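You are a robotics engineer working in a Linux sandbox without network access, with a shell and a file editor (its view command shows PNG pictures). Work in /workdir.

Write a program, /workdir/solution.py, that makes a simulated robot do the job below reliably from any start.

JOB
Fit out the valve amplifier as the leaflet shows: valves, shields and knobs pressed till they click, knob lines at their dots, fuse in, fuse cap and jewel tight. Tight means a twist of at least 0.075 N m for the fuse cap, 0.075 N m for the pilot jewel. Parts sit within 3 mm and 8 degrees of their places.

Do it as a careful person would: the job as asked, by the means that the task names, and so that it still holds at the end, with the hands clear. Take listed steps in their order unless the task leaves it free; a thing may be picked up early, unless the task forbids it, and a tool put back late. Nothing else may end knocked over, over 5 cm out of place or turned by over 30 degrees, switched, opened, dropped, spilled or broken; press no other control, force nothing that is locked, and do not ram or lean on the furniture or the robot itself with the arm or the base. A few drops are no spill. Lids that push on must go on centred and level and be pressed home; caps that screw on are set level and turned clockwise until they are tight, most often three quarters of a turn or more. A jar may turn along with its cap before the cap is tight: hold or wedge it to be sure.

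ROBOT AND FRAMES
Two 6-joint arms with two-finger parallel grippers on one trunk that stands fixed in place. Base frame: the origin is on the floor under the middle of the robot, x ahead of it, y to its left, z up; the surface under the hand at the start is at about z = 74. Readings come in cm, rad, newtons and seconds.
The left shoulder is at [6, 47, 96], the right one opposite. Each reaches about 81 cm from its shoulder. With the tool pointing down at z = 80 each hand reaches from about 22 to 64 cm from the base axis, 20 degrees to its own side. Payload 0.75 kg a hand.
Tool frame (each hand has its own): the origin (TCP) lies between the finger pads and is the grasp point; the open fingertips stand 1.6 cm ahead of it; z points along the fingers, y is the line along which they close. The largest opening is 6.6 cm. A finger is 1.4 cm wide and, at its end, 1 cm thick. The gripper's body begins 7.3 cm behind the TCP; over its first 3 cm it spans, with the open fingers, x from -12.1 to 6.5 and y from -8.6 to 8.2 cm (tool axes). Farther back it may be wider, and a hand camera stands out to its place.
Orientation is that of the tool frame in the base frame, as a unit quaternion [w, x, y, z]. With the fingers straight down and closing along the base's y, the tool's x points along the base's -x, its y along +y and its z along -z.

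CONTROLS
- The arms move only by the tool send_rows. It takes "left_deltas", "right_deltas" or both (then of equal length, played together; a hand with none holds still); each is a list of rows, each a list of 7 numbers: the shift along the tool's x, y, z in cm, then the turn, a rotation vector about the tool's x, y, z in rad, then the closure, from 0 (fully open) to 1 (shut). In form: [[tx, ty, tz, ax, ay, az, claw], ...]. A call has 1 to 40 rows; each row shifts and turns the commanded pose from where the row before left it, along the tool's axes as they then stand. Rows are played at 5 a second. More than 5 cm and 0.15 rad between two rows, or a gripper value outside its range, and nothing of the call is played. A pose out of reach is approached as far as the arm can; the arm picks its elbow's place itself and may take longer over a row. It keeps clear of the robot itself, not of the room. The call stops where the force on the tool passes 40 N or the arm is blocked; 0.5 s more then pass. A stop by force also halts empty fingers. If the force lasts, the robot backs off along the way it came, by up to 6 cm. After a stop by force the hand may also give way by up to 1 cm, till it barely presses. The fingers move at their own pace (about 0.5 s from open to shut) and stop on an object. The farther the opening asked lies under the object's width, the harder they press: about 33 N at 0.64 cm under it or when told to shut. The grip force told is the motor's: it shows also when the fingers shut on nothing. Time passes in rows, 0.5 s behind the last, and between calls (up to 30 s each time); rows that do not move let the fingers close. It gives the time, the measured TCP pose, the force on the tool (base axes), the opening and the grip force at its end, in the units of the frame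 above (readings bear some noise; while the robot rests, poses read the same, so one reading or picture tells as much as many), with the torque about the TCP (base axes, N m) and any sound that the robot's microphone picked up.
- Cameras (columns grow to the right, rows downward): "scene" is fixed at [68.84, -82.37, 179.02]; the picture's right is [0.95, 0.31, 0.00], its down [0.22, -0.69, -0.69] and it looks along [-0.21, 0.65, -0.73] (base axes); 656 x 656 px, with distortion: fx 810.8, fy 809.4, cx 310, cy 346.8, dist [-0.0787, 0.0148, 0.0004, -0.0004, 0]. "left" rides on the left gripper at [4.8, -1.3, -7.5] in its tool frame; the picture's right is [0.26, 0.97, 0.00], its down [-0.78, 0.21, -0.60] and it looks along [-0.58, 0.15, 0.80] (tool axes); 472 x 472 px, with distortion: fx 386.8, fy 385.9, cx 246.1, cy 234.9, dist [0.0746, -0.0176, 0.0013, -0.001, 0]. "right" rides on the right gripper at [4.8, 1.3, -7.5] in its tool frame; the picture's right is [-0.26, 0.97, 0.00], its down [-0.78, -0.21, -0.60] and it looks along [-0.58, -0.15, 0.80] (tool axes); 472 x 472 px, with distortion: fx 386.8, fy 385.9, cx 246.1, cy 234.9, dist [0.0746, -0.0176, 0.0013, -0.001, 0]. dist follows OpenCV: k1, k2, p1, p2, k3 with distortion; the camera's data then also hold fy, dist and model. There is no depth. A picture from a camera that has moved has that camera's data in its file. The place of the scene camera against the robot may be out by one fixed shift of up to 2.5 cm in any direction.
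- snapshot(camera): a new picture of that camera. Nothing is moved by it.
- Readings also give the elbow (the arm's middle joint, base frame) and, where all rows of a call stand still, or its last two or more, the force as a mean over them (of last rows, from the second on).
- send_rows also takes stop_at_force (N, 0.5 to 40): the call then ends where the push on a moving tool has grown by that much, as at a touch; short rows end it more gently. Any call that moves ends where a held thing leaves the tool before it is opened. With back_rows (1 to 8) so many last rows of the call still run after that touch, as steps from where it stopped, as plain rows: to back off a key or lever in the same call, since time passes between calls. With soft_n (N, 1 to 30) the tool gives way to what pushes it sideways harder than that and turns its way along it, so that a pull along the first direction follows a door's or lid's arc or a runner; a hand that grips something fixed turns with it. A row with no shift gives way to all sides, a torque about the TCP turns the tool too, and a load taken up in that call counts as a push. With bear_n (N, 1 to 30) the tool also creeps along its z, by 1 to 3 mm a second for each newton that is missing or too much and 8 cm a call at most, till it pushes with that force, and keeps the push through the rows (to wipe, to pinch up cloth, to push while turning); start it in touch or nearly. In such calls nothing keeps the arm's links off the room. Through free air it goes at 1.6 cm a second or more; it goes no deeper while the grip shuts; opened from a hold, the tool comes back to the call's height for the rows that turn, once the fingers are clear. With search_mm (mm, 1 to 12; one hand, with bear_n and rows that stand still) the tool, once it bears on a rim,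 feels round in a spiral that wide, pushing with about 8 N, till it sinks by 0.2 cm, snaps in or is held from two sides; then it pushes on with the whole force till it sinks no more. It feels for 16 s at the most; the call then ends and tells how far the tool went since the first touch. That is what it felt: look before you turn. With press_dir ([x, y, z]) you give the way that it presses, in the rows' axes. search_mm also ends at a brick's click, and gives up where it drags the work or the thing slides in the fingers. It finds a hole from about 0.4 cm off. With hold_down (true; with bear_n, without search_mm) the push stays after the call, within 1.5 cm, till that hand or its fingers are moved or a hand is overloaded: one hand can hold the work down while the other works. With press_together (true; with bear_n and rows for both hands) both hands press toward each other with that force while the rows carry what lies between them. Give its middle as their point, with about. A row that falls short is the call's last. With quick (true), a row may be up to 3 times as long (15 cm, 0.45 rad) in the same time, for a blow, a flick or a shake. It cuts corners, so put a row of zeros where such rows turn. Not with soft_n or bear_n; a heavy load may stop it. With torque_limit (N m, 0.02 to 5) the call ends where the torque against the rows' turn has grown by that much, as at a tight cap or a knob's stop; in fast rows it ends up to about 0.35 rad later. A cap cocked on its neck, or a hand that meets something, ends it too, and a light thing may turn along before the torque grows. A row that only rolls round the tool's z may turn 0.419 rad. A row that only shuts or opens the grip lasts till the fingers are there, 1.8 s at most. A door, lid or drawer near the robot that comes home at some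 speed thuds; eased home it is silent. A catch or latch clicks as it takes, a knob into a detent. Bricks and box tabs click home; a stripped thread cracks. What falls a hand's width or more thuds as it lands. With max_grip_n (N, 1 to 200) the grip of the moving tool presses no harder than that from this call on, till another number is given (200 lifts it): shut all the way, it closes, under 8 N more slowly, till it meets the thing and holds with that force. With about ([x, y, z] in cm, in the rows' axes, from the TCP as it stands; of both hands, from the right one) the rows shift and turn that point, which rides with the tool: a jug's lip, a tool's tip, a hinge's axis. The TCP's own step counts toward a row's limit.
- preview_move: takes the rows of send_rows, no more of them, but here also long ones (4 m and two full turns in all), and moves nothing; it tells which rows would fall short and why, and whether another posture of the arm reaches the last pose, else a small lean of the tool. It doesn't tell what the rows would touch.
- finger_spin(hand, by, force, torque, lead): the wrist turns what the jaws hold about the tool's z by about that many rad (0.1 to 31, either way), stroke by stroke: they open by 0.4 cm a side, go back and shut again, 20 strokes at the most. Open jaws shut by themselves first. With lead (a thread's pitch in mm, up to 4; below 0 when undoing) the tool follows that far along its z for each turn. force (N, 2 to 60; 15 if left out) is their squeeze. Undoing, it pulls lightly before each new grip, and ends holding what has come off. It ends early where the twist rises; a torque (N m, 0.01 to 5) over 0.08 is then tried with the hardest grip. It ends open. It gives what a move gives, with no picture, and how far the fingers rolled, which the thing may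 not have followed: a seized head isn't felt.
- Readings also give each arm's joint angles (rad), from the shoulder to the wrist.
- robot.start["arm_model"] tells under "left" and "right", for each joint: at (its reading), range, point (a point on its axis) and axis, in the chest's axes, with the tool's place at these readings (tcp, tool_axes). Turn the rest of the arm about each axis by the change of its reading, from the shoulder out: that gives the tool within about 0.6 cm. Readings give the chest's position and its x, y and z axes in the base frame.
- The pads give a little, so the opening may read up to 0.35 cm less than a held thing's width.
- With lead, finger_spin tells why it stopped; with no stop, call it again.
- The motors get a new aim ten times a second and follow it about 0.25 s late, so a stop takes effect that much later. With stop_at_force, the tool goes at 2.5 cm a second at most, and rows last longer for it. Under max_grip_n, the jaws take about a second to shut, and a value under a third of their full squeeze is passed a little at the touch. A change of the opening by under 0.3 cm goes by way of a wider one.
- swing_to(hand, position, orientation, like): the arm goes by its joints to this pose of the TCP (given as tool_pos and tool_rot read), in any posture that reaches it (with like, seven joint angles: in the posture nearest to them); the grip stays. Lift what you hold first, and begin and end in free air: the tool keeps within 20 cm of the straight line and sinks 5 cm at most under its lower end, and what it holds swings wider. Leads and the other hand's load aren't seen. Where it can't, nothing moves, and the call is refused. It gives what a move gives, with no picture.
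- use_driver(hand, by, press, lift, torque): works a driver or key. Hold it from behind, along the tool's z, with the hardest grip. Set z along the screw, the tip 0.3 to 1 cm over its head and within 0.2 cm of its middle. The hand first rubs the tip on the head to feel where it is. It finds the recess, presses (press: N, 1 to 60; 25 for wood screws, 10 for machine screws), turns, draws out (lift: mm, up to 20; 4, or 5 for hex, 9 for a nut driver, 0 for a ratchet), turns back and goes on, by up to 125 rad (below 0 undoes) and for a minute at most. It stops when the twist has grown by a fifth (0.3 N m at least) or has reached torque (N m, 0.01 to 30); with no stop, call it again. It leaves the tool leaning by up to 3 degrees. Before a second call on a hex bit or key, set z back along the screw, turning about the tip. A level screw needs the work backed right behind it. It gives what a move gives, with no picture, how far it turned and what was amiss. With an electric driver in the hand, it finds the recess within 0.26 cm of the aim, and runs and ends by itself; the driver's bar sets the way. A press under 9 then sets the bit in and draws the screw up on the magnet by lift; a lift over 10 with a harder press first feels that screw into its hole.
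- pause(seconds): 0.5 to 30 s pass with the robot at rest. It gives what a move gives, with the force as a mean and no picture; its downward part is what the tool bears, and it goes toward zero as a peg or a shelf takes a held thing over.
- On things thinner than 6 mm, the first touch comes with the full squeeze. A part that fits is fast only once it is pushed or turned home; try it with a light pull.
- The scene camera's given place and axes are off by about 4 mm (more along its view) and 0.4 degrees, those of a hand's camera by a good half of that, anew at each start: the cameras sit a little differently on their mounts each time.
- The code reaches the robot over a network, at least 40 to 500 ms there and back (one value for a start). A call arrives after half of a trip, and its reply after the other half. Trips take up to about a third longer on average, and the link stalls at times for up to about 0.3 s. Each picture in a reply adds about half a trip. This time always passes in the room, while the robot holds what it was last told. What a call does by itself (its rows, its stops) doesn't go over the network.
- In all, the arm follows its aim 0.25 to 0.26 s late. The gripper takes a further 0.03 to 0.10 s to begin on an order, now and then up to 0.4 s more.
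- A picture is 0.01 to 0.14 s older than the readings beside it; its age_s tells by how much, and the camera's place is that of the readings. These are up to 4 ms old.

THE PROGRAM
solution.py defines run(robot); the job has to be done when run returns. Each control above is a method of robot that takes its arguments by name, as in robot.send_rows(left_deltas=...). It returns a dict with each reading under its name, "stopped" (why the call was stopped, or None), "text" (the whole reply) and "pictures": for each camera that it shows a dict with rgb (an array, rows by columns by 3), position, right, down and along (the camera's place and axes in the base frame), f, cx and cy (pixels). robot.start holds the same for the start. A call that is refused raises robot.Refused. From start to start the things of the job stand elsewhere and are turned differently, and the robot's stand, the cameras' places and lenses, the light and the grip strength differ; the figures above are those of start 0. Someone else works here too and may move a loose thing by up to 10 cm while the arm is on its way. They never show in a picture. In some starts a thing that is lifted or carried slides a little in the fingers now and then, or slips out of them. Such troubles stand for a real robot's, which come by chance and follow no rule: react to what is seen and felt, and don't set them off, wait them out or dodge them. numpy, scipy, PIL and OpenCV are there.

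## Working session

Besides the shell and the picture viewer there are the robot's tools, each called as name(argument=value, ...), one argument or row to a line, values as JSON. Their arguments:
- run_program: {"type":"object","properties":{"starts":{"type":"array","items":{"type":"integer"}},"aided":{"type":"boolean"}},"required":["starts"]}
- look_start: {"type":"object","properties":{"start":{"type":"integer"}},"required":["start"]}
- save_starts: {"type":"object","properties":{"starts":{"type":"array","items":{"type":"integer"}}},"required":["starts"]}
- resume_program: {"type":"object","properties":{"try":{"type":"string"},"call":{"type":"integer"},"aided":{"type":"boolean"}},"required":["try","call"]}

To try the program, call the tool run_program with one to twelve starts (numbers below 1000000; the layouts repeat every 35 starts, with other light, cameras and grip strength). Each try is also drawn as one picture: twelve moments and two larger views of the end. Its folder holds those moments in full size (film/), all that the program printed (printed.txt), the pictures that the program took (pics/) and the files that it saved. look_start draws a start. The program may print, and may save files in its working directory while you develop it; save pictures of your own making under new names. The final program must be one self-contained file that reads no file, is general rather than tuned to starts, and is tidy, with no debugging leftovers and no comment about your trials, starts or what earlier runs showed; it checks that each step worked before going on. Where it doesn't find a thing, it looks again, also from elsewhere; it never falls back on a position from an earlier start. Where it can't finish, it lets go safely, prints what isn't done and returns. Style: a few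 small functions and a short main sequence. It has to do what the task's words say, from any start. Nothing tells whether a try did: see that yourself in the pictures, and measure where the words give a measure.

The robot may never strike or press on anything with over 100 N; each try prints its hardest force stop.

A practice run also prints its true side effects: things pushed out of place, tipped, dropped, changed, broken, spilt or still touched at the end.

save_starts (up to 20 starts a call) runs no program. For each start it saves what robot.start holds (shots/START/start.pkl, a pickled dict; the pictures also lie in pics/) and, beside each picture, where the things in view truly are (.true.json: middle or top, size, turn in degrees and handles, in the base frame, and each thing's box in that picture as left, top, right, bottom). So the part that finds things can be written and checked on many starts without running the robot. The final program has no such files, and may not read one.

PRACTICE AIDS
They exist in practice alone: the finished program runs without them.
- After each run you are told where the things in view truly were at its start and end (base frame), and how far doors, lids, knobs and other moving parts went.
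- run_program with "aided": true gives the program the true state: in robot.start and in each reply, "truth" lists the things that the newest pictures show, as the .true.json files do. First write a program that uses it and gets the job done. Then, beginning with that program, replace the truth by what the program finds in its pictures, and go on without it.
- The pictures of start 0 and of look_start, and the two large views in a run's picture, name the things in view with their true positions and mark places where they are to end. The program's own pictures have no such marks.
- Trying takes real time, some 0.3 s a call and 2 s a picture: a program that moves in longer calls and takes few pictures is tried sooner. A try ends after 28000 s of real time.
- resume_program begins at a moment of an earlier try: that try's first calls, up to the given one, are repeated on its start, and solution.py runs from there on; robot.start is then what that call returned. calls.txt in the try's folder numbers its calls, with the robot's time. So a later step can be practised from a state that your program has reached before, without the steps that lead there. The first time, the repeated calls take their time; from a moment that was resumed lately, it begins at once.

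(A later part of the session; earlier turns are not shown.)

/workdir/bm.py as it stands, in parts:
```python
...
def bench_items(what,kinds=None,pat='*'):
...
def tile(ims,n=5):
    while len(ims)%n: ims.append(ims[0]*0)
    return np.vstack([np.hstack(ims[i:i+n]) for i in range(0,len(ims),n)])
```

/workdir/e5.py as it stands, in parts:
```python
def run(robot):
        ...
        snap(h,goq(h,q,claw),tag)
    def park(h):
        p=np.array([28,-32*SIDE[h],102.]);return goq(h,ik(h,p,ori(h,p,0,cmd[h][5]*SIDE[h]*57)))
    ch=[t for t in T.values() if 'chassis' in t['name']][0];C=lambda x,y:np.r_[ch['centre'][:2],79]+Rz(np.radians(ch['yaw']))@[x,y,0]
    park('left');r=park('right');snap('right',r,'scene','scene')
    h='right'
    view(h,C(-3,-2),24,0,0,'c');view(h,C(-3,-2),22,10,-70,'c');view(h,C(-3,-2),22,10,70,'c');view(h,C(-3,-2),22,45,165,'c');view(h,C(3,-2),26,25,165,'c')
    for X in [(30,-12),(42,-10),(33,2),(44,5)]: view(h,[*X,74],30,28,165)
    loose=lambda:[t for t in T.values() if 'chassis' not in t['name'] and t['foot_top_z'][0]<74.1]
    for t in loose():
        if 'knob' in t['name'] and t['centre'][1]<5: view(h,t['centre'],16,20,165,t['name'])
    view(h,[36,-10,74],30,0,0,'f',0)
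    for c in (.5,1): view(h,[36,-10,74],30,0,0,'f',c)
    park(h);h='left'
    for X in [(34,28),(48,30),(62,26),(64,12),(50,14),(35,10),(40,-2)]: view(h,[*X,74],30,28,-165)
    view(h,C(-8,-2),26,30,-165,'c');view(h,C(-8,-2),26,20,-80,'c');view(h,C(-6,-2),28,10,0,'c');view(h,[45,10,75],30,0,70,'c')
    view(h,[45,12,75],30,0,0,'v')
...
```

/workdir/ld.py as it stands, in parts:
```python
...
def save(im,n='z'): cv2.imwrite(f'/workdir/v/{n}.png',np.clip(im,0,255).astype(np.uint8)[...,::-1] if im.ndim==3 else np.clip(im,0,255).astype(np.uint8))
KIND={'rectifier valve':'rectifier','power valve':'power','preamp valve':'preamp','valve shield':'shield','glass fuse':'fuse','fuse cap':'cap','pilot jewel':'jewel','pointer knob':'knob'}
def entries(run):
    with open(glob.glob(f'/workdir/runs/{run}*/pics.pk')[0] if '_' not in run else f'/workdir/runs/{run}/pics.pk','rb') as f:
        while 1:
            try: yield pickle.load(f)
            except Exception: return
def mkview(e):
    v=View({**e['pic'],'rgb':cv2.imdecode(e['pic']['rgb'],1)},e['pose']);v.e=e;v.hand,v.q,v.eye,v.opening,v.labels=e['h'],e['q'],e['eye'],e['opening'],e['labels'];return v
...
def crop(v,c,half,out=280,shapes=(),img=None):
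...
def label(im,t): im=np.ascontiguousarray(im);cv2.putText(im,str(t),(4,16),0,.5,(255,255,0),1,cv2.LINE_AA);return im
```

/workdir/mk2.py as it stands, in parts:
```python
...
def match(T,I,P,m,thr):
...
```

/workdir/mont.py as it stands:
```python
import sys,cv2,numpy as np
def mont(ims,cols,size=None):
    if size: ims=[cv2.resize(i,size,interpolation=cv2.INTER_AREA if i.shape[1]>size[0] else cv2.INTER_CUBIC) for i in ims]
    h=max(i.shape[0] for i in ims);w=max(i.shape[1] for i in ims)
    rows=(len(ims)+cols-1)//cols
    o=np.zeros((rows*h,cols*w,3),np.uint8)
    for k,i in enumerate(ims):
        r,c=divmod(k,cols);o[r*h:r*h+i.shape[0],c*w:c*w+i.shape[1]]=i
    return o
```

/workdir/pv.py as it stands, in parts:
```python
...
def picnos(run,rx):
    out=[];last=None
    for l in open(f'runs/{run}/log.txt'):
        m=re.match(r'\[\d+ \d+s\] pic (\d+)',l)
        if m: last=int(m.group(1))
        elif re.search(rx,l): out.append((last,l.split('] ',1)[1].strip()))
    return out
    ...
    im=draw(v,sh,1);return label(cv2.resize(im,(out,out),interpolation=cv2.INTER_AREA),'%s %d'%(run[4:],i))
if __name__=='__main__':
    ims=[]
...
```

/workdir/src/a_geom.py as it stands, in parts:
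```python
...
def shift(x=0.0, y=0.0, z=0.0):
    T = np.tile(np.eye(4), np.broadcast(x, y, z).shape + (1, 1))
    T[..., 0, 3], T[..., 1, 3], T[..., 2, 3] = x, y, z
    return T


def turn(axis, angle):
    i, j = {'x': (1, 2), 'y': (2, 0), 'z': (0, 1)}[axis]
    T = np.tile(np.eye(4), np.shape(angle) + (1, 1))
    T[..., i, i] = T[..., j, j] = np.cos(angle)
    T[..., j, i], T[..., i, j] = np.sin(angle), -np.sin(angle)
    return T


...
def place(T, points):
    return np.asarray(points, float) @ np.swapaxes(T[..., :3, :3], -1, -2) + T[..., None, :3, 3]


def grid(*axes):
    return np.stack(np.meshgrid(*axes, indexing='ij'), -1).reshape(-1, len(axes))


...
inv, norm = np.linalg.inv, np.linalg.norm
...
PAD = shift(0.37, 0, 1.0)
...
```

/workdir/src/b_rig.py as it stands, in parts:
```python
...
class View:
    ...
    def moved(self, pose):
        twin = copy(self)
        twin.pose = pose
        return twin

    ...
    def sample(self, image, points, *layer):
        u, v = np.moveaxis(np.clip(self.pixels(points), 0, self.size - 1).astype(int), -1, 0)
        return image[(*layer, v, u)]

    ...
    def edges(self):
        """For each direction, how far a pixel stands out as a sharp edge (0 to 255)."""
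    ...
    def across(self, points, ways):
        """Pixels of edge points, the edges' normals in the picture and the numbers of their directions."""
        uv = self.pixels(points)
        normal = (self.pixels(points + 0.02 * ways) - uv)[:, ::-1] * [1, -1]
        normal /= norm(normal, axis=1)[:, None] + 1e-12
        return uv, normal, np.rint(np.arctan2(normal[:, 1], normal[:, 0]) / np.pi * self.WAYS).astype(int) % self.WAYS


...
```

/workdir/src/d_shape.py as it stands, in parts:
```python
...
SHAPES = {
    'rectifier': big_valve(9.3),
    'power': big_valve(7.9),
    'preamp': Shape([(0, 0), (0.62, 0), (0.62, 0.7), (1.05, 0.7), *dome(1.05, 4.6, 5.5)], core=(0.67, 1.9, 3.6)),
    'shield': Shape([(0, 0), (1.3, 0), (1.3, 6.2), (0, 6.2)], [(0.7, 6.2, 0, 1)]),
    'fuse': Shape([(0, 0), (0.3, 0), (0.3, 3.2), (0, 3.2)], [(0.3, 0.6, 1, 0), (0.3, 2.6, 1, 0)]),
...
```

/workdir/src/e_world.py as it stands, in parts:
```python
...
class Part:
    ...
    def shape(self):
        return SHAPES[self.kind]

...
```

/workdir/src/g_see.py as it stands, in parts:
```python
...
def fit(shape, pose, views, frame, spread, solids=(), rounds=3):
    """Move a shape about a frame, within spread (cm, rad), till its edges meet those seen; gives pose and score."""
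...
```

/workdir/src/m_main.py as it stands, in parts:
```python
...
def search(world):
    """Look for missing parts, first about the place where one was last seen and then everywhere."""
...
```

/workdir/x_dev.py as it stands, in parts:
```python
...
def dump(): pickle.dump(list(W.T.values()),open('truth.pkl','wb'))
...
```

View /workdir/v/z.png

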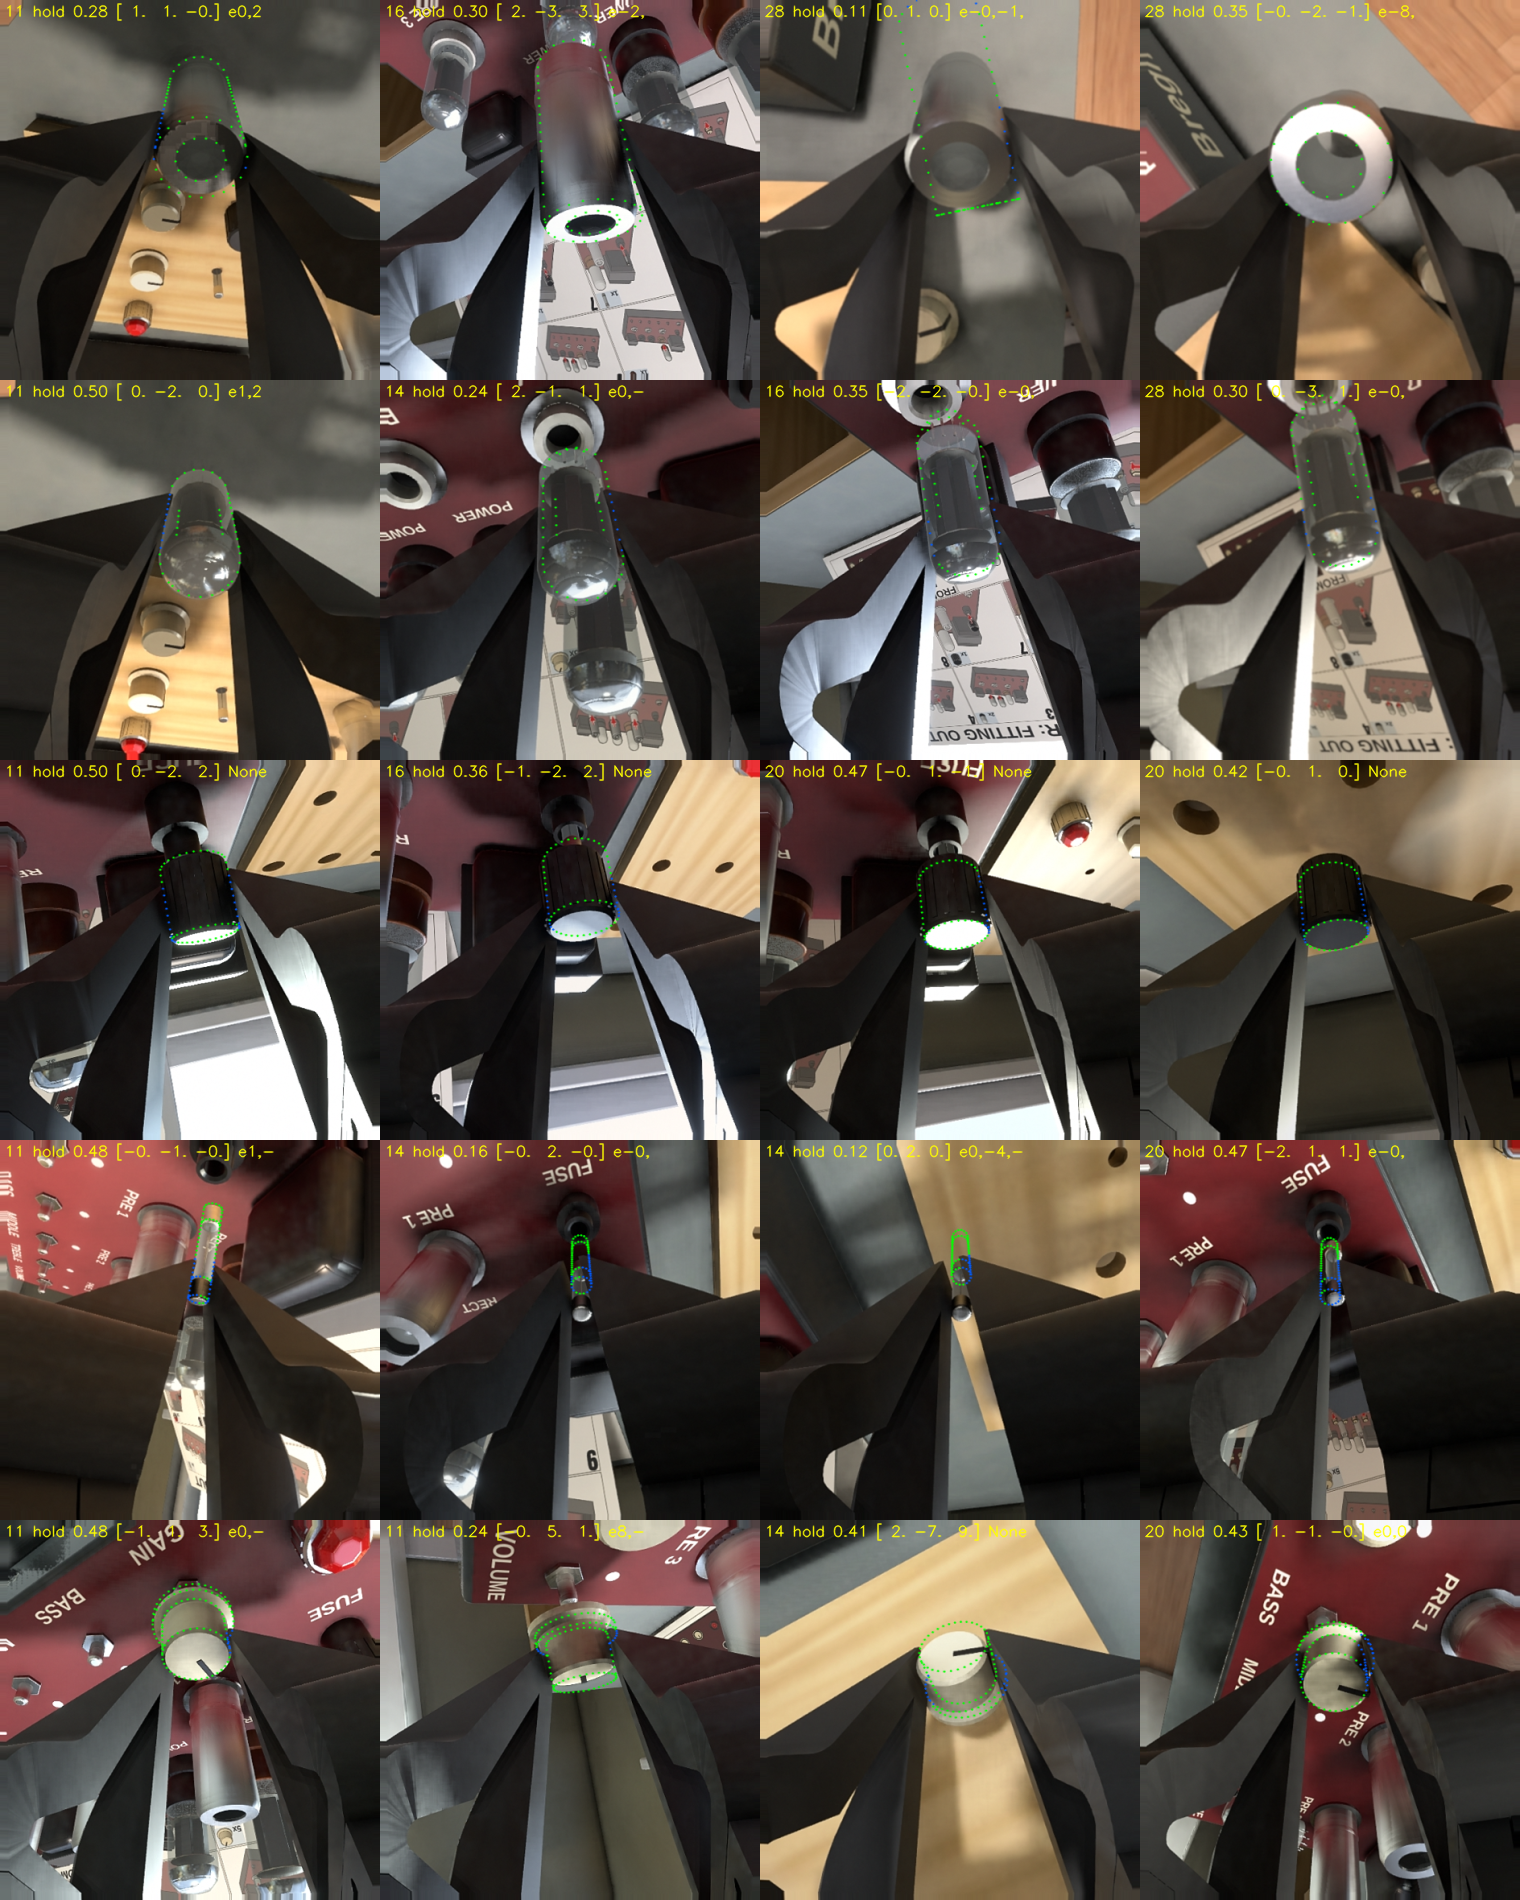

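```bash
cd /workdir; export OMP_NUM_THREADS=1; cat > t62.py <<'E'
from bm import *
def scan(shape, poses, shifts, views, solids=()):
    scores = np.zeros((len(poses), len(shifts)))
    for view in views:
        for score, pose in zip(scores, poses):
            points, ways = shape.edges(pose, view.pose[:3, 3])
            if len(solids):
                seen=~hidden(view,points,solids);points,ways=points[seen],ways[seen]
            score += view.sample(view.coarse, points + shifts[:, None], view.across(points, ways)[2]).sum(1) / (len(points) + 10) / 128
    return scores / len(views)
def hold_search(shape,hold,views,K=5):
    mid=hold@shift(z=shape.height/2);M=shift(*mid[:3,3])
    st=min(0.12,0.25/shape.height);A=np.arange(-1.0,1.01,st)
    sh=grid(np.arange(-1.5,1.51,.1),[0],np.arange(-1.5,1.51,.1))
    poses=PAD@turn('y',A)@inv(PAD)@hold
    S=scan(shape,poses,sh,views)
    # must be between the pads
    loc=(inv(poses)[:,None]@np.c_[PAD[:3,3]-sh,np.ones(len(sh))][None,...,None])[...,0]
    ok=(np.hypot(loc[...,0],loc[...,1])<1.2)&(loc[...,2]>-.5)&(loc[...,2]<shape.height+.7)
    dev=np.sqrt(A[:,None]**2/.3**2+(sh**2).sum(1)/.8**2)
    pen=0.03*np.log1p((3*dev)**2)/np.log(10)
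    S=np.where(ok,S-pen,-9);out=[]
    for k in range(K):
        i,j=np.unravel_index(S.argmax(),S.shape);s0=S[i,j]
        p,s=fit(shape,shift(*sh[j])@poses[i],views,shift(*sh[j])@poses[i]@shift(z=shape.height/2)@inv(shift(*poses[i][:3,3]))@inv(poses[i]@inv(shift(*poses[i][:3,3])))*1 if 0 else PAD,[.12,.03,.12,0,.04,0])
        out.append((s-pen[i,j],s,s0,p,A[i]))
        S[np.ix_(abs(A-A[i])<.25,norm(sh-sh[j],axis=1)<.35)]=-9
    return sorted(out,key=lambda o:-o[0])
def far(shape,a,b):
    P=[[0,0,0],[0,0,shape.height]];return norm(place(a,P)-place(b,P),axis=1).max()
if __name__=='__main__':
  ims=[];R=[]
  for e,w,T,kind,part,t,c in bench_items('hold'):
    v=mkview(e).moved(e['eye']);shape=SHAPES[kind];h=e['held'][1];t0=time.time()
    near = fit(shape, h, [v], PAD, [0.15, 0.03, 0.15, 0, 0.02, 0]);f = fit(shape, h, [v], PAD, [0.45, 0.03, 0.45, 0, 0.1, 0], rounds=5)
    old=f if f[1]>near[1]+.1 else near
    out=hold_search(shape,h,[v]);b=out[0];d=far(shape,b[3],old[0])
    rival=max([o[0] for o in out if far(shape,o[3],b[3])>.4],default=0)
    R.append((e['run'],e['i'],kind,old,out))
    if d>.3:
        print(len(ims),e['run'][9:],e['i'],kind,'old %.2f new %.2f/%.2f rival %.2f d %.1f'%(old[1],b[0],b[1],rival,d),'%.1fs'%(time.time()-t0))
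        ims.append(label(crop(v,(b[3]@shift(z=shape.height/2))[:3,3],max(2.3,shape.height*.62),260,[(shape,old[0],(255,0,0)),(shape,b[3])]),len(ims)))
  print(len(R));pickle.dump(R,open('/tmp/R.pk','wb'));save(tile(ims[:42],7))
E
time python t62.py
```

```text
0 11 30 power old 0.30 new 0.34/0.34 rival 0.25 d 0.6 0.4s
1 11 60 shield old 0.25 new 0.35/0.38 rival 0.28 d 0.8 0.3s
2 11 92 knob old 0.22 new 0.34/0.39 rival 0.19 d 1.3 0.2s
3 11 107 knob old 0.27 new 0.26/0.30 rival 0.25 d 0.8 0.2s
4 11 108 knob old 0.17 new 0.33/0.39 rival 0.26 d 1.3 0.2s
5 11 109 knob old 0.17 new 0.29/0.35 rival 0.22 d 1.1 0.2s
6 11 110 knob old 0.18 new 0.34/0.40 rival 0.29 d 1.2 0.2s
7 11 111 knob old 0.17 new 0.37/0.43 rival 0.30 d 1.4 0.2s
8 14 29 rectifier old 0.22 new 0.19/0.22 rival 0.18 d 0.5 0.5s
9 14 32 rectifier old 0.26 new 0.19/0.21 rival 0.18 d 1.5 0.4s
10 14 36 power old 0.31 new 0.28/0.30 rival 0.25 d 0.5 0.4s
11 14 38 power old 0.30 new 0.21/0.23 rival 0.18 d 0.5 0.4s
12 14 40 preamp old 0.24 new 0.29/0.33 rival 0.16 d 0.9 0.2s
13 14 42 preamp old 0.33 new 0.34/0.37 rival 0.27 d 0.9 0.2s
14 14 44 preamp old 0.36 new 0.27/0.31 rival 0.23 d 1.5 0.2s
15 14 52 fuse old 0.24 new 0.25/0.30 rival 0.18 d 2.0 0.2s
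16 14 53 fuse old 0.35 new 0.32/0.37 rival 0.29 d 1.0 0.2s
17 14 54 fuse old 0.16 new 0.26/0.28 rival 0.25 d 0.5 0.2s
18 14 55 fuse old 0.19 new 0.28/0.32 rival 0.27 d 1.2 0.2s
19 14 57 fuse old 0.12 new 0.25/0.30 rival 0.13 d 2.9 0.2s
20 14 61 fuse old 0.38 new 0.25/0.28 rival 0.25 d 0.6 0.2s
21 14 63 cap old 0.38 new 0.36/0.42 rival 0.36 d 1.3 0.2s
22 14 97 knob old 0.38 new 0.38/0.39 rival 0.35 d 0.3 0.2s
23 14 104 knob old 0.41 new 0.39/0.41 rival 0.36 d 0.7 0.2s
24 14 111 knob old 0.24 new 0.24/0.27 rival 0.21 d 0.9 0.2s
25 16 30 power old 0.24 new 0.23/0.24 rival 0.15 d 0.3 0.4s
26 16 41 preamp old 0.36 new 0.33/0.36 rival 0.29 d 1.2 0.3s
27 16 43 preamp old 0.35 new 0.39/0.41 rival 0.28 d 0.4 0.3s
28 16 51 shield old 0.24 new 0.31/0.31 rival 0.24 d 0.3 0.3s
29 16 53 shield old 0.25 new 0.30/0.31 rival 0.29 d 0.4 0.3s
30 16 54 shield old 0.35 new 0.28/0.29 rival 0.21 d 0.6 0.3s
31 16 55 shield old 0.40 new 0.42/0.42 rival 0.25 d 0.3 0.3s
32 16 59 shield old 0.30 new 0.40/0.41 rival 0.30 d 0.6 0.3s
33 16 64 shield old 0.35 new 0.36/0.37 rival 0.26 d 0.4 0.3s
34 16 95 jewel old 0.18 new 0.19/0.21 rival 0.17 d 0.4 0.2s
35 16 98 jewel old 0.17 new 0.16/0.19 rival 0.16 d 0.6 0.2s
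36 16 102 jewel old 0.15 new 0.19/0.20 rival 0.17 d 0.3 0.2s
37 20 23 rectifier old 0.29 new 0.28/0.29 rival 0.25 d 0.4 0.5s
38 20 40 preamp old 0.41 new 0.31/0.33 rival 0.27 d 0.6 0.2s
39 20 42 preamp old 0.39 new 0.32/0.35 rival 0.28 d 0.7 0.2s
40 20 46 shield old 0.33 new 0.37/0.38 rival 0.31 d 0.3 0.3s
41 20 55 cap old 0.44 new 0.38/0.39 rival 0.31 d 0.9 0.2s
42 20 56 cap old 0.47 new 0.42/0.44 rival 0.35 d 0.9 0.2s
43 20 57 cap old 0.46 new 0.46/0.48 rival 0.40 d 0.3 0.2s
44 20 58 cap old 0.42 new 0.45/0.48 rival 0.40 d 0.9 0.2s
45 20 62 cap old 0.41 new 0.41/0.42 rival 0.29 d 0.6 0.2s
46 20 75 knob old 0.39 new 0.36/0.39 rival 0.35 d 0.7 0.2s
47 20 93 knob old 0.39 new 0.39/0.40 rival 0.34 d 0.5 0.2s
48 20 94 knob old 0.38 new 0.39/0.41 rival 0.36 d 0.4 0.2s
49 28 43 rectifier old 0.23 new 0.24/0.25 rival 0.23 d 0.3 0.4s
50 28 57 preamp old 0.30 new 0.27/0.28 rival 0.17 d 0.5 0.3s
51 28 68 shield old 0.20 new 0.30/0.31 rival 0.23 d 0.6 0.3s
52 28 69 shield old 0.18 new 0.35/0.39 rival 0.17 d 2.3 0.3s
53 28 70 shield old 0.23 new 0.31/0.35 rival 0.31 d 2.3 0.3s
54 28 71 shield old 0.16 new 0.31/0.37 rival 0.17 d 3.3 0.3s
55 28 72 shield old 0.19 new 0.26/0.32 rival 0.18 d 3.5 0.3s
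56 28 73 shield old 0.04 new 0.24/0.30 rival 0.14 d 4.0 0.3s
57 28 74 shield old 0.11 new 0.23/0.29 rival 0.21 d 2.8 0.3s
58 28 75 shield old 0.08 new 0.21/0.27 rival 0.20 d 2.9 0.3s
59 28 79 shield old 0.28 new 0.32/0.33 rival 0.29 d 0.7 0.3s
60 28 80 shield old 0.12 new 0.34/0.37 rival 0.26 d 0.6 0.3s
61 28 81 shield old 0.35 new 0.36/0.38 rival 0.30 d 0.7 0.3s
62 28 86 shield old 0.30 new 0.32/0.34 rival 0.29 d 1.0 0.3s
63 28 87 shield old 0.31 new 0.33/0.35 rival 0.32 d 0.8 0.3s
64 28 89 shield old 0.32 new 0.37/0.38 rival 0.33 d 0.3 0.3s
65 28 90 shield old 0.32 new 0.34/0.35 rival 0.29 d 0.6 0.3s
66 28 92 shield old 0.29 new 0.32/0.33 rival 0.30 d 0.4 0.3s
67 28 103 fuse old 0.39 new 0.30/0.32 rival 0.29 d 1.0 0.2s
68 4 75 power old 0.20 new 0.18/0.19 rival 0.17 d 0.4 0.4s
69 4 80 power old 0.16 new 0.16/0.19 rival 0.15 d 1.5 0.4s
70 4 99 preamp old 0.40 new 0.40/0.42 rival 0.33 d 0.4 0.2s
71 5 24 rectifier old 0.38 new 0.29/0.29 rival 0.25 d 0.5 0.4s
72 5 40 preamp old 0.15 new 0.27/0.33 rival 0.20 d 3.8 0.3s
73 5 41 preamp old 0.18 new 0.31/0.38 rival 0.26 d 3.8 0.3s
74 5 42 preamp old 0.16 new 0.26/0.32 rival 0.25 d 3.8 0.3s
75 5 43 preamp old 0.17 new 0.27/0.32 rival 0.26 d 2.9 0.3s
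76 5 44 preamp old 0.27 new 0.35/0.40 rival 0.23 d 1.8 0.3s
77 5 73 shield old 0.26 new 0.27/0.28 rival 0.26 d 0.4 0.3s
78 5 75 shield old 0.32 new 0.34/0.35 rival 0.26 d 0.4 0.3s
79 5 84 shield old 0.24 new 0.24/0.27 rival 0.22 d 0.7 0.3s
80 5 88 shield old 0.26 new 0.30/0.33 rival 0.30 d 0.9 0.3s
81 5 89 shield old 0.18 new 0.39/0.43 rival 0.24 d 1.5 0.3s
82 5 90 shield old 0.18 new 0.41/0.45 rival 0.23 d 1.8 0.3s
83 5 91 shield old 0.15 new 0.24/0.30 rival 0.20 d 2.5 0.3s
84 5 92 shield old 0.17 new 0.21/0.24 rival 0.20 d 1.0 0.3s
85 5 93 shield old 0.08 new 0.28/0.34 rival 0.21 d 3.5 0.3s
86 5 94 shield old 0.09 new 0.31/0.38 rival 0.19 d 3.6 0.3s
87 5 95 shield old 0.10 new 0.24/0.30 rival 0.15 d 3.7 0.3s
88 5 96 shield old 0.08 new 0.27/0.33 rival 0.14 d 3.3 0.3s
89 7 23 power old 0.20 new 0.36/0.40 rival 0.25 d 1.4 0.4s
90 7 24 power old 0.18 new 0.36/0.40 rival 0.23 d 1.2 0.4s
91 7 25 power old 0.17 new 0.33/0.37 rival 0.24 d 1.3 0.4s
92 7 26 power old 0.21 new 0.33/0.37 rival 0.18 d 1.5 0.4s
93 7 27 power old 0.21 new 0.33/0.37 rival 0.21 d 1.5 0.4s
219
real	1m4.129s
user	1m4.293s
sys	0m0.400s
```

View /workdir/v/z.png

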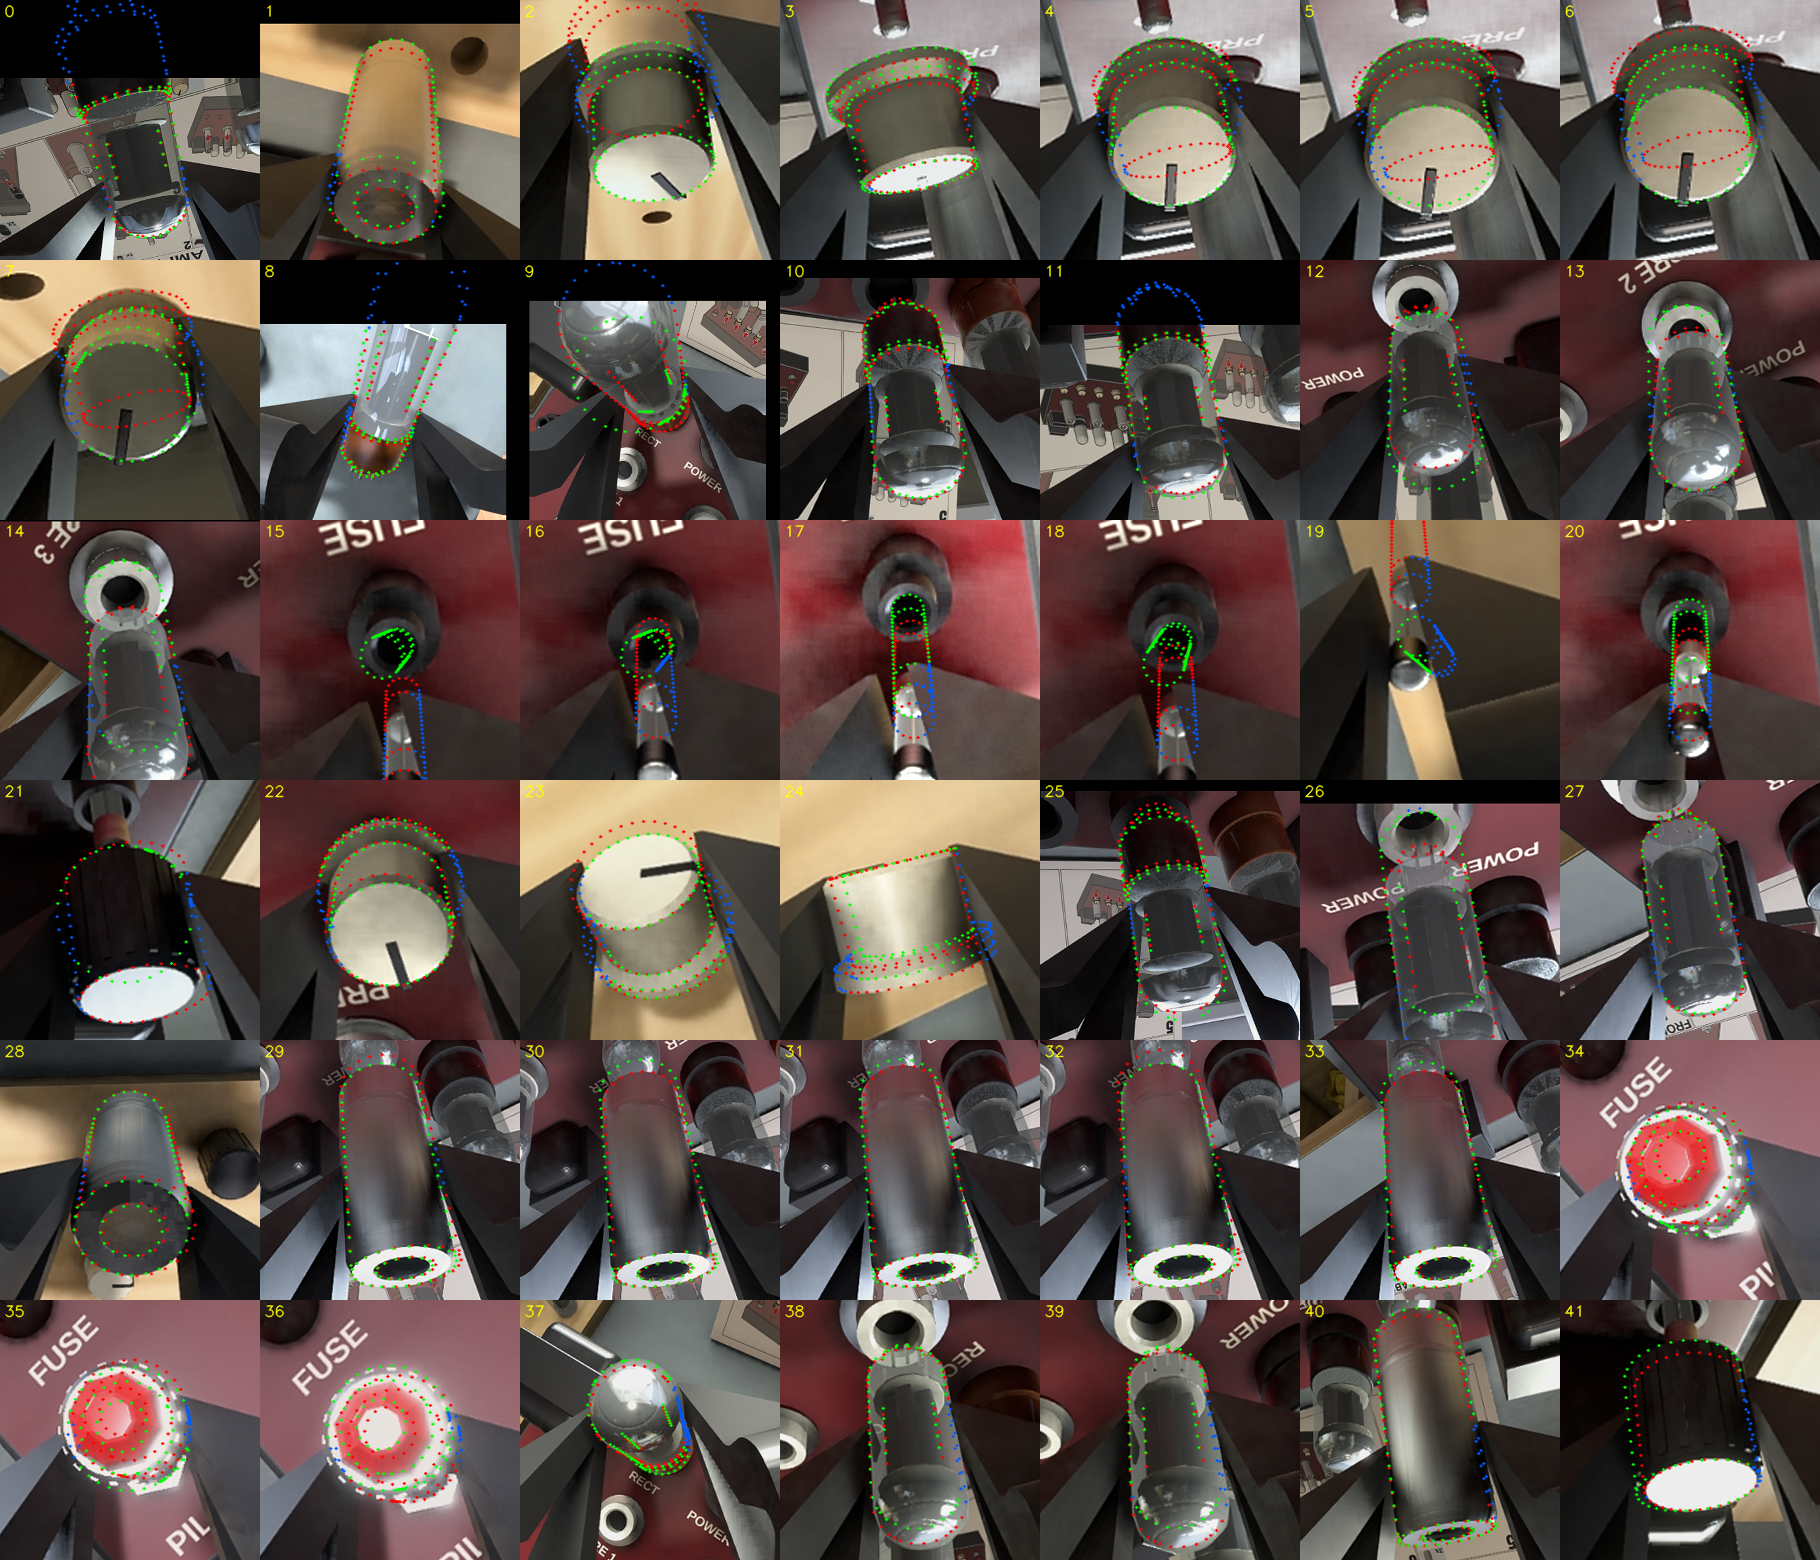

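```bash
cd /workdir; cat > t63.py <<'E'
import re,glob,numpy as np,collections as C
R=C.defaultdict(list)
for d in sorted(glob.glob('runs/036_*')):
    seq=[];kind=None
    for l in list(open(d+'/log.txt'))+['] ===== 0 x']:
        t=l.split('] ',1)[-1].strip()
        if t.startswith('=====') or t.startswith('TROUBLE'):
            if len(seq)>1: R[kind].append(d[14:]+': '+' '.join(seq))
            seq=[]
            if t[0]=='=': kind=t.split()[2]
        if t.startswith('peck'):
            x,y,h=map(int,t.split()[2].split(','));seq.append('%.0f,%.0f/%d%s'%(.8*x+.6*y,-.6*x+.8*y,h,'S' if 'snap' in t else 'P' if 'pop' in t else ''))
for k in ['shield','fuse','cap','jewel','knob']:
    print(k)
    for s in R[k]: print('  ',s.replace('-0,','0,').replace('-0/','0/')[:230])
E
python t63.py
```

```text
shield
   14: 3,0/8 1,-1/8 -1,1/9 1,-1/8 -1,2/1S
   14: 1,0/8 0,0/8 0,0/8 0,1/1S
   14: 1,-1/8 0,0/0S
   16: 2,1/9 0,0/1S
   16: 1,2/9 1,0/9 -1,1/9 0,0/9 -2,1/9 1,-1/9 -1,1/9 0,0/8 2,-1/8 0,-1/8 0,0/8 -1,1/8 -1,1/8 -1,0/8 0,2/8 -1,0/8 0,-2/8 3,-1/8 -3,0/8 2,-1/8 -1,-2/8 3,0/8 0,0/8 1,1/8
   16: 0,0/41 0,0/40 3,0/35 1,2/-4S
   16: 1,1/8 0,0/8 1,0/1S
   20: 1,-1/7 -3,0/6 1,0/8 0,1/7 -2,0/6 -1,1/6 1,-1/-1S
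   20: 1,0/8 -1,0/8 1,-1/8 -1,1/8 1,-1/0S
   20: -5,0/-3 3,2/6P 2,0/-1S
   24: 2,-1/8 0,-1/8 -1,-1/8 0,0/8 0,0/8 -1,0/8 0,0/8 1,1/8 0,1/8 -1,1/8 2,1/8 -2,1/8 1,1/8 -1,1/8 -2,-1/1S
   24: 1,3/-9P 1,1/-5P 0,2/-5P 0,6/-4P
   24: 2,2/8 2,0/8 1,0/8 -2,-1/8 1,1/8 1,-1/8 -2,-1/8 -1,0/8 -2,-1/8 -1,0/0S
   28: 0,0/8 1,0/8 1,-1/8 -1,0/8 1,1/8 0,-1/8 -2,0/8 1,1/8 0,1/8 -1,0/8 -1,-1/1S
   28: -5,-5/0 0,0/9P -1,-2/9P 1,1/9P -1,0/9P 1,-1/9P 0,1/9P 0,0/8P -1,-3/11P 2,-1/11P -2,1/-5P 0,-2/-6P -1,-1/-6P
   28: -7,-4/-4 -1,-3/3 -1,-3/4 -1,-2/4 0,-2/4 -3,-2/4 0,-2/4 -1,-1/4 -1,-1/4 1,-1/4 0,0/4 -1,0/4 -1,0/3 0,0/3
   28: 0,-1/8 1,1/7 -1,1/7 1,0/8 -1,0/8 1,-2/8 -1,1/8 -1,0/7 -1,1/0S
   29: -1,1/8 -1,-1/8 3,0/8 1,1/0S
   33: 0,0/8 1,0/7 0,1/7 -1,0/0S
   5: 0,0/8 1,-1/8 -3,0/8 1,-1/8 0,-1/8 -2,0/1S
   5: 2,-1/8 -5,-1/0S
   5: -1,-2/8 -1,-1/8 -2,1/8 -1,1/7 -4,-5/5 -4,-3/3 1,1/10 3,0/10 0,-1/10 -3,-3/8 -9,-8/-1 1,3/-6 -4,0/-7
fuse
   14: -1,1/20 2,0/20 1,-1/20 -1,0/20 2,1/20 -2,1/20 -2,0/20 2,0/20 2,1/11 0,-1/9 0,1/9 0,0/7
   14: 2,0/23 -1,1/2
   20: 0,0/16 1,-1/-3
   28: 0,0/7 3,0/19 1,-1/0
   29: 1,-1/17 1,1/18 0,1/18 -2,-1/18 -1,-1/18 1,-1/18 0,1/18 -1,1/18 1,-1/18 0,-1/18 -2,1/18 2,-2/18 -1,0/18 1,0/-4
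cap
   1: 0,0/7 0,0/7 0,2/7 -1,1/7 0,-3/7 -1,-1/7 -1,1/7 0,-1/7 1,1/4
   14: 1,1/18 1,1/17 0,0/17 0,0/17 -1,-1/17 1,-3/8 -1,0/3
   16: 1,1/9 0,1/5
   20: 1,3/12 1,2/13 1,2/13 1,2/13 1,2/12 0,2/13 1,1/12 1,1/13 0,-1/13 -1,-1/13 -1,-1/13 1,0/13 -1,0/13 -1,1/13 0,-1/13 -1,2/13 -1,0/13 2,0/13 0,0/13 -1,-2/13 2,-1/13 -2,0/12 3,0/13 0,1/12
   20: 0,2/9 0,2/6 1,1/10 1,1/9 1,1/10 0,0/9 1,-1/9 -1,1/8 -2,-2/7 -2,-1/7 0,-1/7 -2,-1/7 1,0/4
   24: 1,1/9 -1,-1/9 -1,-1/6
   28: 1,2/9 0,0/5
   33: 0,0/7 1,2/4
jewel
   16: -1,1/2 0,-1/2 1,-1/2 0,0/2
   20: -1,1/5 -1,1/5 1,-1/3
   29: 0,0/9 1,1/3
knob
   1: 1,1/11 0,0/2S
   1: 2,0/11 -1,1/2S
   11: -6,-5/-2 -5,-5/-4 0,-2/-5 -1,-2/-6
   14: -1,1/12 0,-2/2S
   20: -1,1/10 1,-1/9 0,-2/15 1,1/10 0,0/11 0,1/11 0,0/11 -2,-1/14 1,-1/10 -2,-1/14 2,1/13 -2,2/12 0,1/11 2,0/14 -1,1/10 0,-1/15 -2,1/11 1,1/1S
   20: -2,-1/10 0,0/0S
   20: 6,14/18P 8,14/18P 8,12/18P 6,12/18P 9,13/18P 9,16/18P 9,16/17P 8,16/18P 9,15/18P 9,13/18P 8,16/18P 8,13/18P 6,10/18P 7,13/18P 7,11/17P 6,10/18P 10,16/22P 10,17/22P 20,43/2P 7,6/18P 3,11/15P 8,16/8S
   24: 1,2/10 0,0/0S
   29: 0,1/11 -1,-1/2S
   29: 1,-1/10 -1,-1/1S
   29: -2,-3/10 0,0/0S
   33: 0,2/10 0,0/1S
```

```bash
cd /workdir; export OMP_NUM_THREADS=1; cat > t64.py <<'E'
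from ld import *
import re
for run in sorted(os.listdir('runs')):
    if not (run[:3] in sys.argv[1:] and os.path.exists(f'runs/{run}/pics.pk')): continue
    L=[(int(m.group(1)),m.group(2)) for l in open(f'runs/{run}/log.txt') for m in [re.match(r'\[(\d+) \d+s\] (.*)',l)] if m and not re.match('pic|  f|CHECK',m.group(2))]
    last={}
    for e in entries(run):
        for t in e['truth'] or []:
            if t['name'] in KIND: continue
            p=np.array([*t['centre'][:2],t['yaw']/5]);k=t['name']
            if k in last and norm(p-last[k][0])>.3 and 'rack' in k:
                print(run[9:],k[:12],(p-last[k][0])*[10,10,5],last[k][1],e['n'],'|',' | '.join(re.sub(r' +',' ',t)[:34] for n,t in L if last[k][1]-3<=n<=e['n'])[-330:])
            last[k]=p,e['n']
print(last.keys())
E
python t64.py 036
```

```text
dict_keys(['amplifier chassis'])
```

```bash
cd /workdir; export OMP_NUM_THREADS=1; cat > t64.py <<'E'
from ld import *
import re
for run in sorted(os.listdir('runs')):
    if not (run[:3] in sys.argv[1:] and os.path.exists(f'runs/{run}/pics.pk')): continue
    L=[(int(m.group(1)),m.group(2)) for l in open(f'runs/{run}/log.txt') for m in [re.match(r'\[(\d+) \d+s\] (.*)',l)] if m and not re.match('pic|  f|CHECK|HEARD',m.group(2))]
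    known=[]
    for e in entries(run):
        mv=[]
        for t in e['truth'] or []:
            if t['name'] not in KIND or not 74.3<t['foot_top_z'][0]<75.7 or t['tilt']>5: continue
            p=np.array(t['centre']);c=[k for k in known if k[0]==t['name'] and norm(k[1]-p)<2.5]
            if not c: known.append([t['name'],p,e['n']]);continue
            if norm(c[0][1]-p)>.25: mv.append((p-c[0][1],c[0][2]))
            c[0][1:]=p,e['n']
        if len(mv)>=2:
            n0=max(m[1] for m in mv)
            print(run[9:],len(mv),(np.array([m[0][:2] for m in mv[:3]])*10).round().astype(int).tolist(),n0,e['n'],'|',' | '.join(re.sub(r' +',' ',t).replace('. ',' ')[:40] for n,t in L if n0-3<=n<=e['n'])[:260])
E
python t64.py 036
```

```text
11 6 [[-3, 2], [-3, 2], [-3, 3]] 252 260 | sight 0.51 [-0 -0 1.] e0,1,2 t0/0 | grip 1.94 skew 0 [-0 -0 -0.] | down [-13 -7 -2.] lean 0 | hold 0.45 [-0 0 0.] e-3,0,1 t0/0 L0
11 5 [[-2, 2], [-4, 2], [-3, 2]] 305 315 | sight 0.46 [-3 2 0.] e-0,-0,1 t0/0 | grip 1.96 skew 0 [-0 -0 2.] | down [6 0 0.] lean 0 | hold 0.52 [-0 -1 0.] e-1,-0,2 t0/0 L0
16 6 [[-3, 1], [-6, 2], [-4, 2]] 108 116 | sight 0.42 [ 0 -1 1.] e-0,-2,2 t0/0 | grip 2.79 skew 0 [-0 -0 0.] | down [-7 -7 0.] lean 0 | hold 0.29 [-0 -0 0.] e1,-0,0 t0/1 L2
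20 4 [[-3, -1], [-3, -1], [-3, -1]] 261 271 | ===== 4 preamp | route 3.2 r22/3.0 | sight 0.39 [-0 -1 -0.] e-1,-1,0 t0/0 | grip 1.96 skew 0 [ 3 -1 0.] | hold 0.39 [-1 1 -1.] e1,1,-0 t2/2 L3
28 7 [[-4, 1], [-6, 1], [-5, 2]] 244 252 | sight 0.36 [-1 -0 -0.] e-2,0,1 t0/0 | grip 2.79 skew 0 [-0 -1 1.] | down [-20 -2 -2.] lean 0 | hold 0.31 [ 0 -3 -0.] e-1,-1,3 t1/1 L4
28 3 [[-2, -2], [-2, -2], [-2, -2]] 303 312 | sight 0.35 [ 0 1 -0.] e0,3,1 t0/0 | grip 1.95 skew 0 [-1 -1 1.] | hold 0.31 [ 0 -3 0.] e-0,0,0 t0/1 L2
4 2 [[4, -6], [-2, -3]] 69 80 | hold 0.22 [-0 -1 2.] e0,-0,1 t20/21 L0 | route 4.4 r38/6.3 | sight 0.07 [ 2 -7 2.] None | TROUBLE the rectifier is no longer where
4 2 [[-14, 11], [-13, 13]] 118 121 | 
5 5 [[-3, 2], [-2, 2], [-2, 2]] 107 117 | sight 0.43 [0 0 0.] e-2,-2,3 t0/0 | grip 2.88 skew 0 [-3 -3 -2.] | down [-12 -1 -2.] lean 0 | hold 0.22 [-2 1 -1.] e2,-2,0 t2/5 L0
5 8 [[0, -6], [0, -6], [-1, -6]] 217 227 | sight 0.52 [-1 2 -1.] e1,-1,0 t0/0 | grip 1.99 skew 0 [ 8 -1 3.] | hold 0.30 [-0 -2 0.] e1,-0,1 t0/1 L0
5 7 [[-4, -9], [-4, -9], [-3, -9]] 248 258 | sight 0.43 [-1 -3 -1.] e0,0,-0 t0/0 | grip 1.95 skew 0 [ 6 -0 3.] | hold 0.33 [-0 -1 1.] e0,0,1 t1/0 L0
5 6 [[-2, -4], [-1, -5], [-2, -6]] 286 296 | sight 0.18 [ 3 6 -0.] e16,10,1 t0/0 | grip 2.01 skew 0 [ 9 -2 3.] | hold 0.15 [ 1 3 -1.] None L0
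7 7 [[-4, 0], [-6, 1], [-5, 1]] 58 68 | sight 0.42 [-1 0 0.] e-4,1,1 t0/0 | grip 2.83 skew 0 [ 3 -2 8.] | down [-12 1 -2.] lean 0 | hold 0.20 [-1 0 -0.] e-3,-3,13 t1/1 L0
```

```bash
cd /workdir; for r in runs/036_*; do grep -h -B2 -A0 '\] grip' $r/log.txt | python3 -c "
import sys,re
L=sys.stdin.read().split('--\n')
for b in L:
    m=re.search(r'\[(\d+) \d+s\] grip (\S+) skew (\S+) \[(.*)\]',b);p=re.search(r'pic \d+ (\w+) \[.*?\] (\[.*?\])',b)
    if m and max(abs(float(x)) for x in m.group(4).split())>3.5: print('$r'[14:],m.group(1),m.group(2),m.group(4),p and p.groups())
"; done; sed -n '/^ *\(21[3-9]\|22[0-7]\)\b/p' runs/036_start5/calls.txt | cut -c1-220; ls runs/036_start5
```

```text
1 56 2.99 -1.  4.  0. ('left', '[ 0.7  0.9  1.1 -0.3  0.8 -2.5]')
1 199 2.76 -6.  0. -3. ('right', '[ 0.9  0.8  1.1 -0.2  0.6  0.3]')
1 231 0.02 -10.  -3. -12. ('right', '[ 1.   0.8  1.1  0.   1.  -0. ]')
1 377 2.64 3. 1. 4. ('right', '[ 0.9  0.9  1.  -0.1  0.9  0.2]')
11 147 2.81  4. -1.  1. ('left', '[ 0.6  1.   1.1 -1.3  0.7  1.8]')
11 507 2.53  5. -1.  1. ('right', '[ 0.9  0.9  1.1 -0.3  0.4  0.4]')
11 882 1.98 -5.  2. -3. ('right', '[ 1.   0.6  1.5 -0.1  0.7  0.2]')
11 1112 2.04  4. -2.  2. ('right', '[ 1.1  0.9  1.  -0.3  0.7  0.7]')
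11 1307 2.03  3. -4.  1. ('right', '[ 1.   0.9  1.1 -0.3  0.5  0.4]')
14 449 2.55  4. -1.  3. ('right', '[ 0.9  0.9  1.  -0.2  0.9  0.4]')
16 59 2.81 -1. -4. -0. ('left', '[ 0.5  1.   0.9 -0.3  0.8  0.7]')
16 894 1.96 -4.  0. -2. ('right', '[ 1.1  0.9  1.1 -0.   0.7  0. ]')
16 1064 1.81 -6. -0. -6. ('right', '[ 0.9  1.   0.8 -0.   1.2  0.1]')
16 1284 1.86 -5.  1. -0. ('right', '[ 1.3  0.9  1.3 -1.3  0.6  1.8]')
20 297 2.01  4. -1.  5. ('right', '[ 0.8  0.9  0.9 -0.2  1.   0.6]')
20 327 2.59 4. 1. 1. ('right', '[ 0.9  0.9  1.  -0.2  0.6  0.2]')
20 500 2.57  4. -2.  3. ('right', '[ 0.8  0.9  1.  -0.3  0.7  0.4]')
20 1315 1.97 -4.  0. -0. ('right', '[1.1 1.  0.8 0.  1.4 1.3]')
20 1617 1.98 -2. -1. -6. ('right', '[0.8 0.9 1.  0.  1.3 0. ]')
24 1350 0.0 -7.  3. -6. ('right', '[0.8 0.9 1.  0.1 1.5 0.1]')
29 633 0.49 -5. -1. -2. ('right', '[ 0.9  0.9  1.   0.2  0.5 -0.2]')
29 795 1.99 -4. -0. -1. ('right', '[ 1.   0.9  1.1  0.1  0.3 -0. ]')
29 950 1.91 -6.  1. -2. ('right', '[ 0.9  0.9  1.  -0.   0.8  0.2]')
29 1178 1.96 -1. -4. -1. ('right', '[ 1.   0.9  1.   0.   1.2 -0.1]')
29 1542 2.0 -4.  2. -1. ('right', '[ 1.2  1.   0.8 -0.2  1.4  1.9]')
33 60 2.83  6. -0.  8. ('left', '[ 0.6  0.8  1.   0.1  0.9 -0.2]')
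33 279 1.98 -4. -1. -2. ('right', '[ 1.   0.9  0.9  0.   0.9 -0.1]')
33 1052 1.98 -2.  1. -4. ('right', '[ 1.   0.6  1.6 -0.   1.  -0.2]')
33 1112 1.99 4. 0. 1. ('right', '[ 1.2  0.6  1.7 -1.   0.5  1.5]')
4 246 2.79  6. -2.  4. ('right', '[ 1.3  1.   1.1 -0.9  0.7  1.4]')
5 135 2.84  3. -4.  2. ('right', '[ 1.3  0.9  1.2 -0.8  0.5  1.1]')
5 191 2.87  5. -1.  1. ('right', '[ 1.3  0.9  1.2 -0.8  0.5  1.1]')
5 222 1.99  8. -1.  3. ('right', '[ 1.1  0.9  1.1 -0.6  0.4  0.8]')
5 253 1.95  6. -0.  3. ('right', '[ 0.9  0.9  1.1  0.1  0.5 -0.1]')
5 291 2.01  9. -2.  3. ('right', '[ 1.   0.9  1.  -0.5  0.6  0.8]')
5 596 2.54 10.  1.  1. ('right', '[ 0.9  0.9  1.   0.2  0.4 -0.2]')
5 637 2.59 10. -4.  1. ('right', '[ 1.   1.   1.  -0.9  0.5  1.2]')
7 63 2.83  3. -2.  8. ('left', '[ 0.5  0.9  0.9  0.2  1.2 -0.9]')
213 438.9 s send_rows
214 446.8 s send_rows
215 450.2 s send_rows
216 453.5 s send_rows
217 453.5 s snapshot
218 455.3 s send_rows
219 456.8 s send_rows
220 458.0 s send_rows
221 459.2 s send_rows
222 460.4 s send_rows
223 462.4 s send_rows
224 466.1 s send_rows
225 469.3 s send_rows
226 471.9 s send_rows
227 472.0 s snapshot
calls.txt
film.png
log.txt
pics.pk
printed.txt
s.ck
s0.ck
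s1.ck
s2.ck
s3.ck
s4.ck
s5.ck
s6.ck
s7.ck
solution.py
start.pkl
truth.pkl
```

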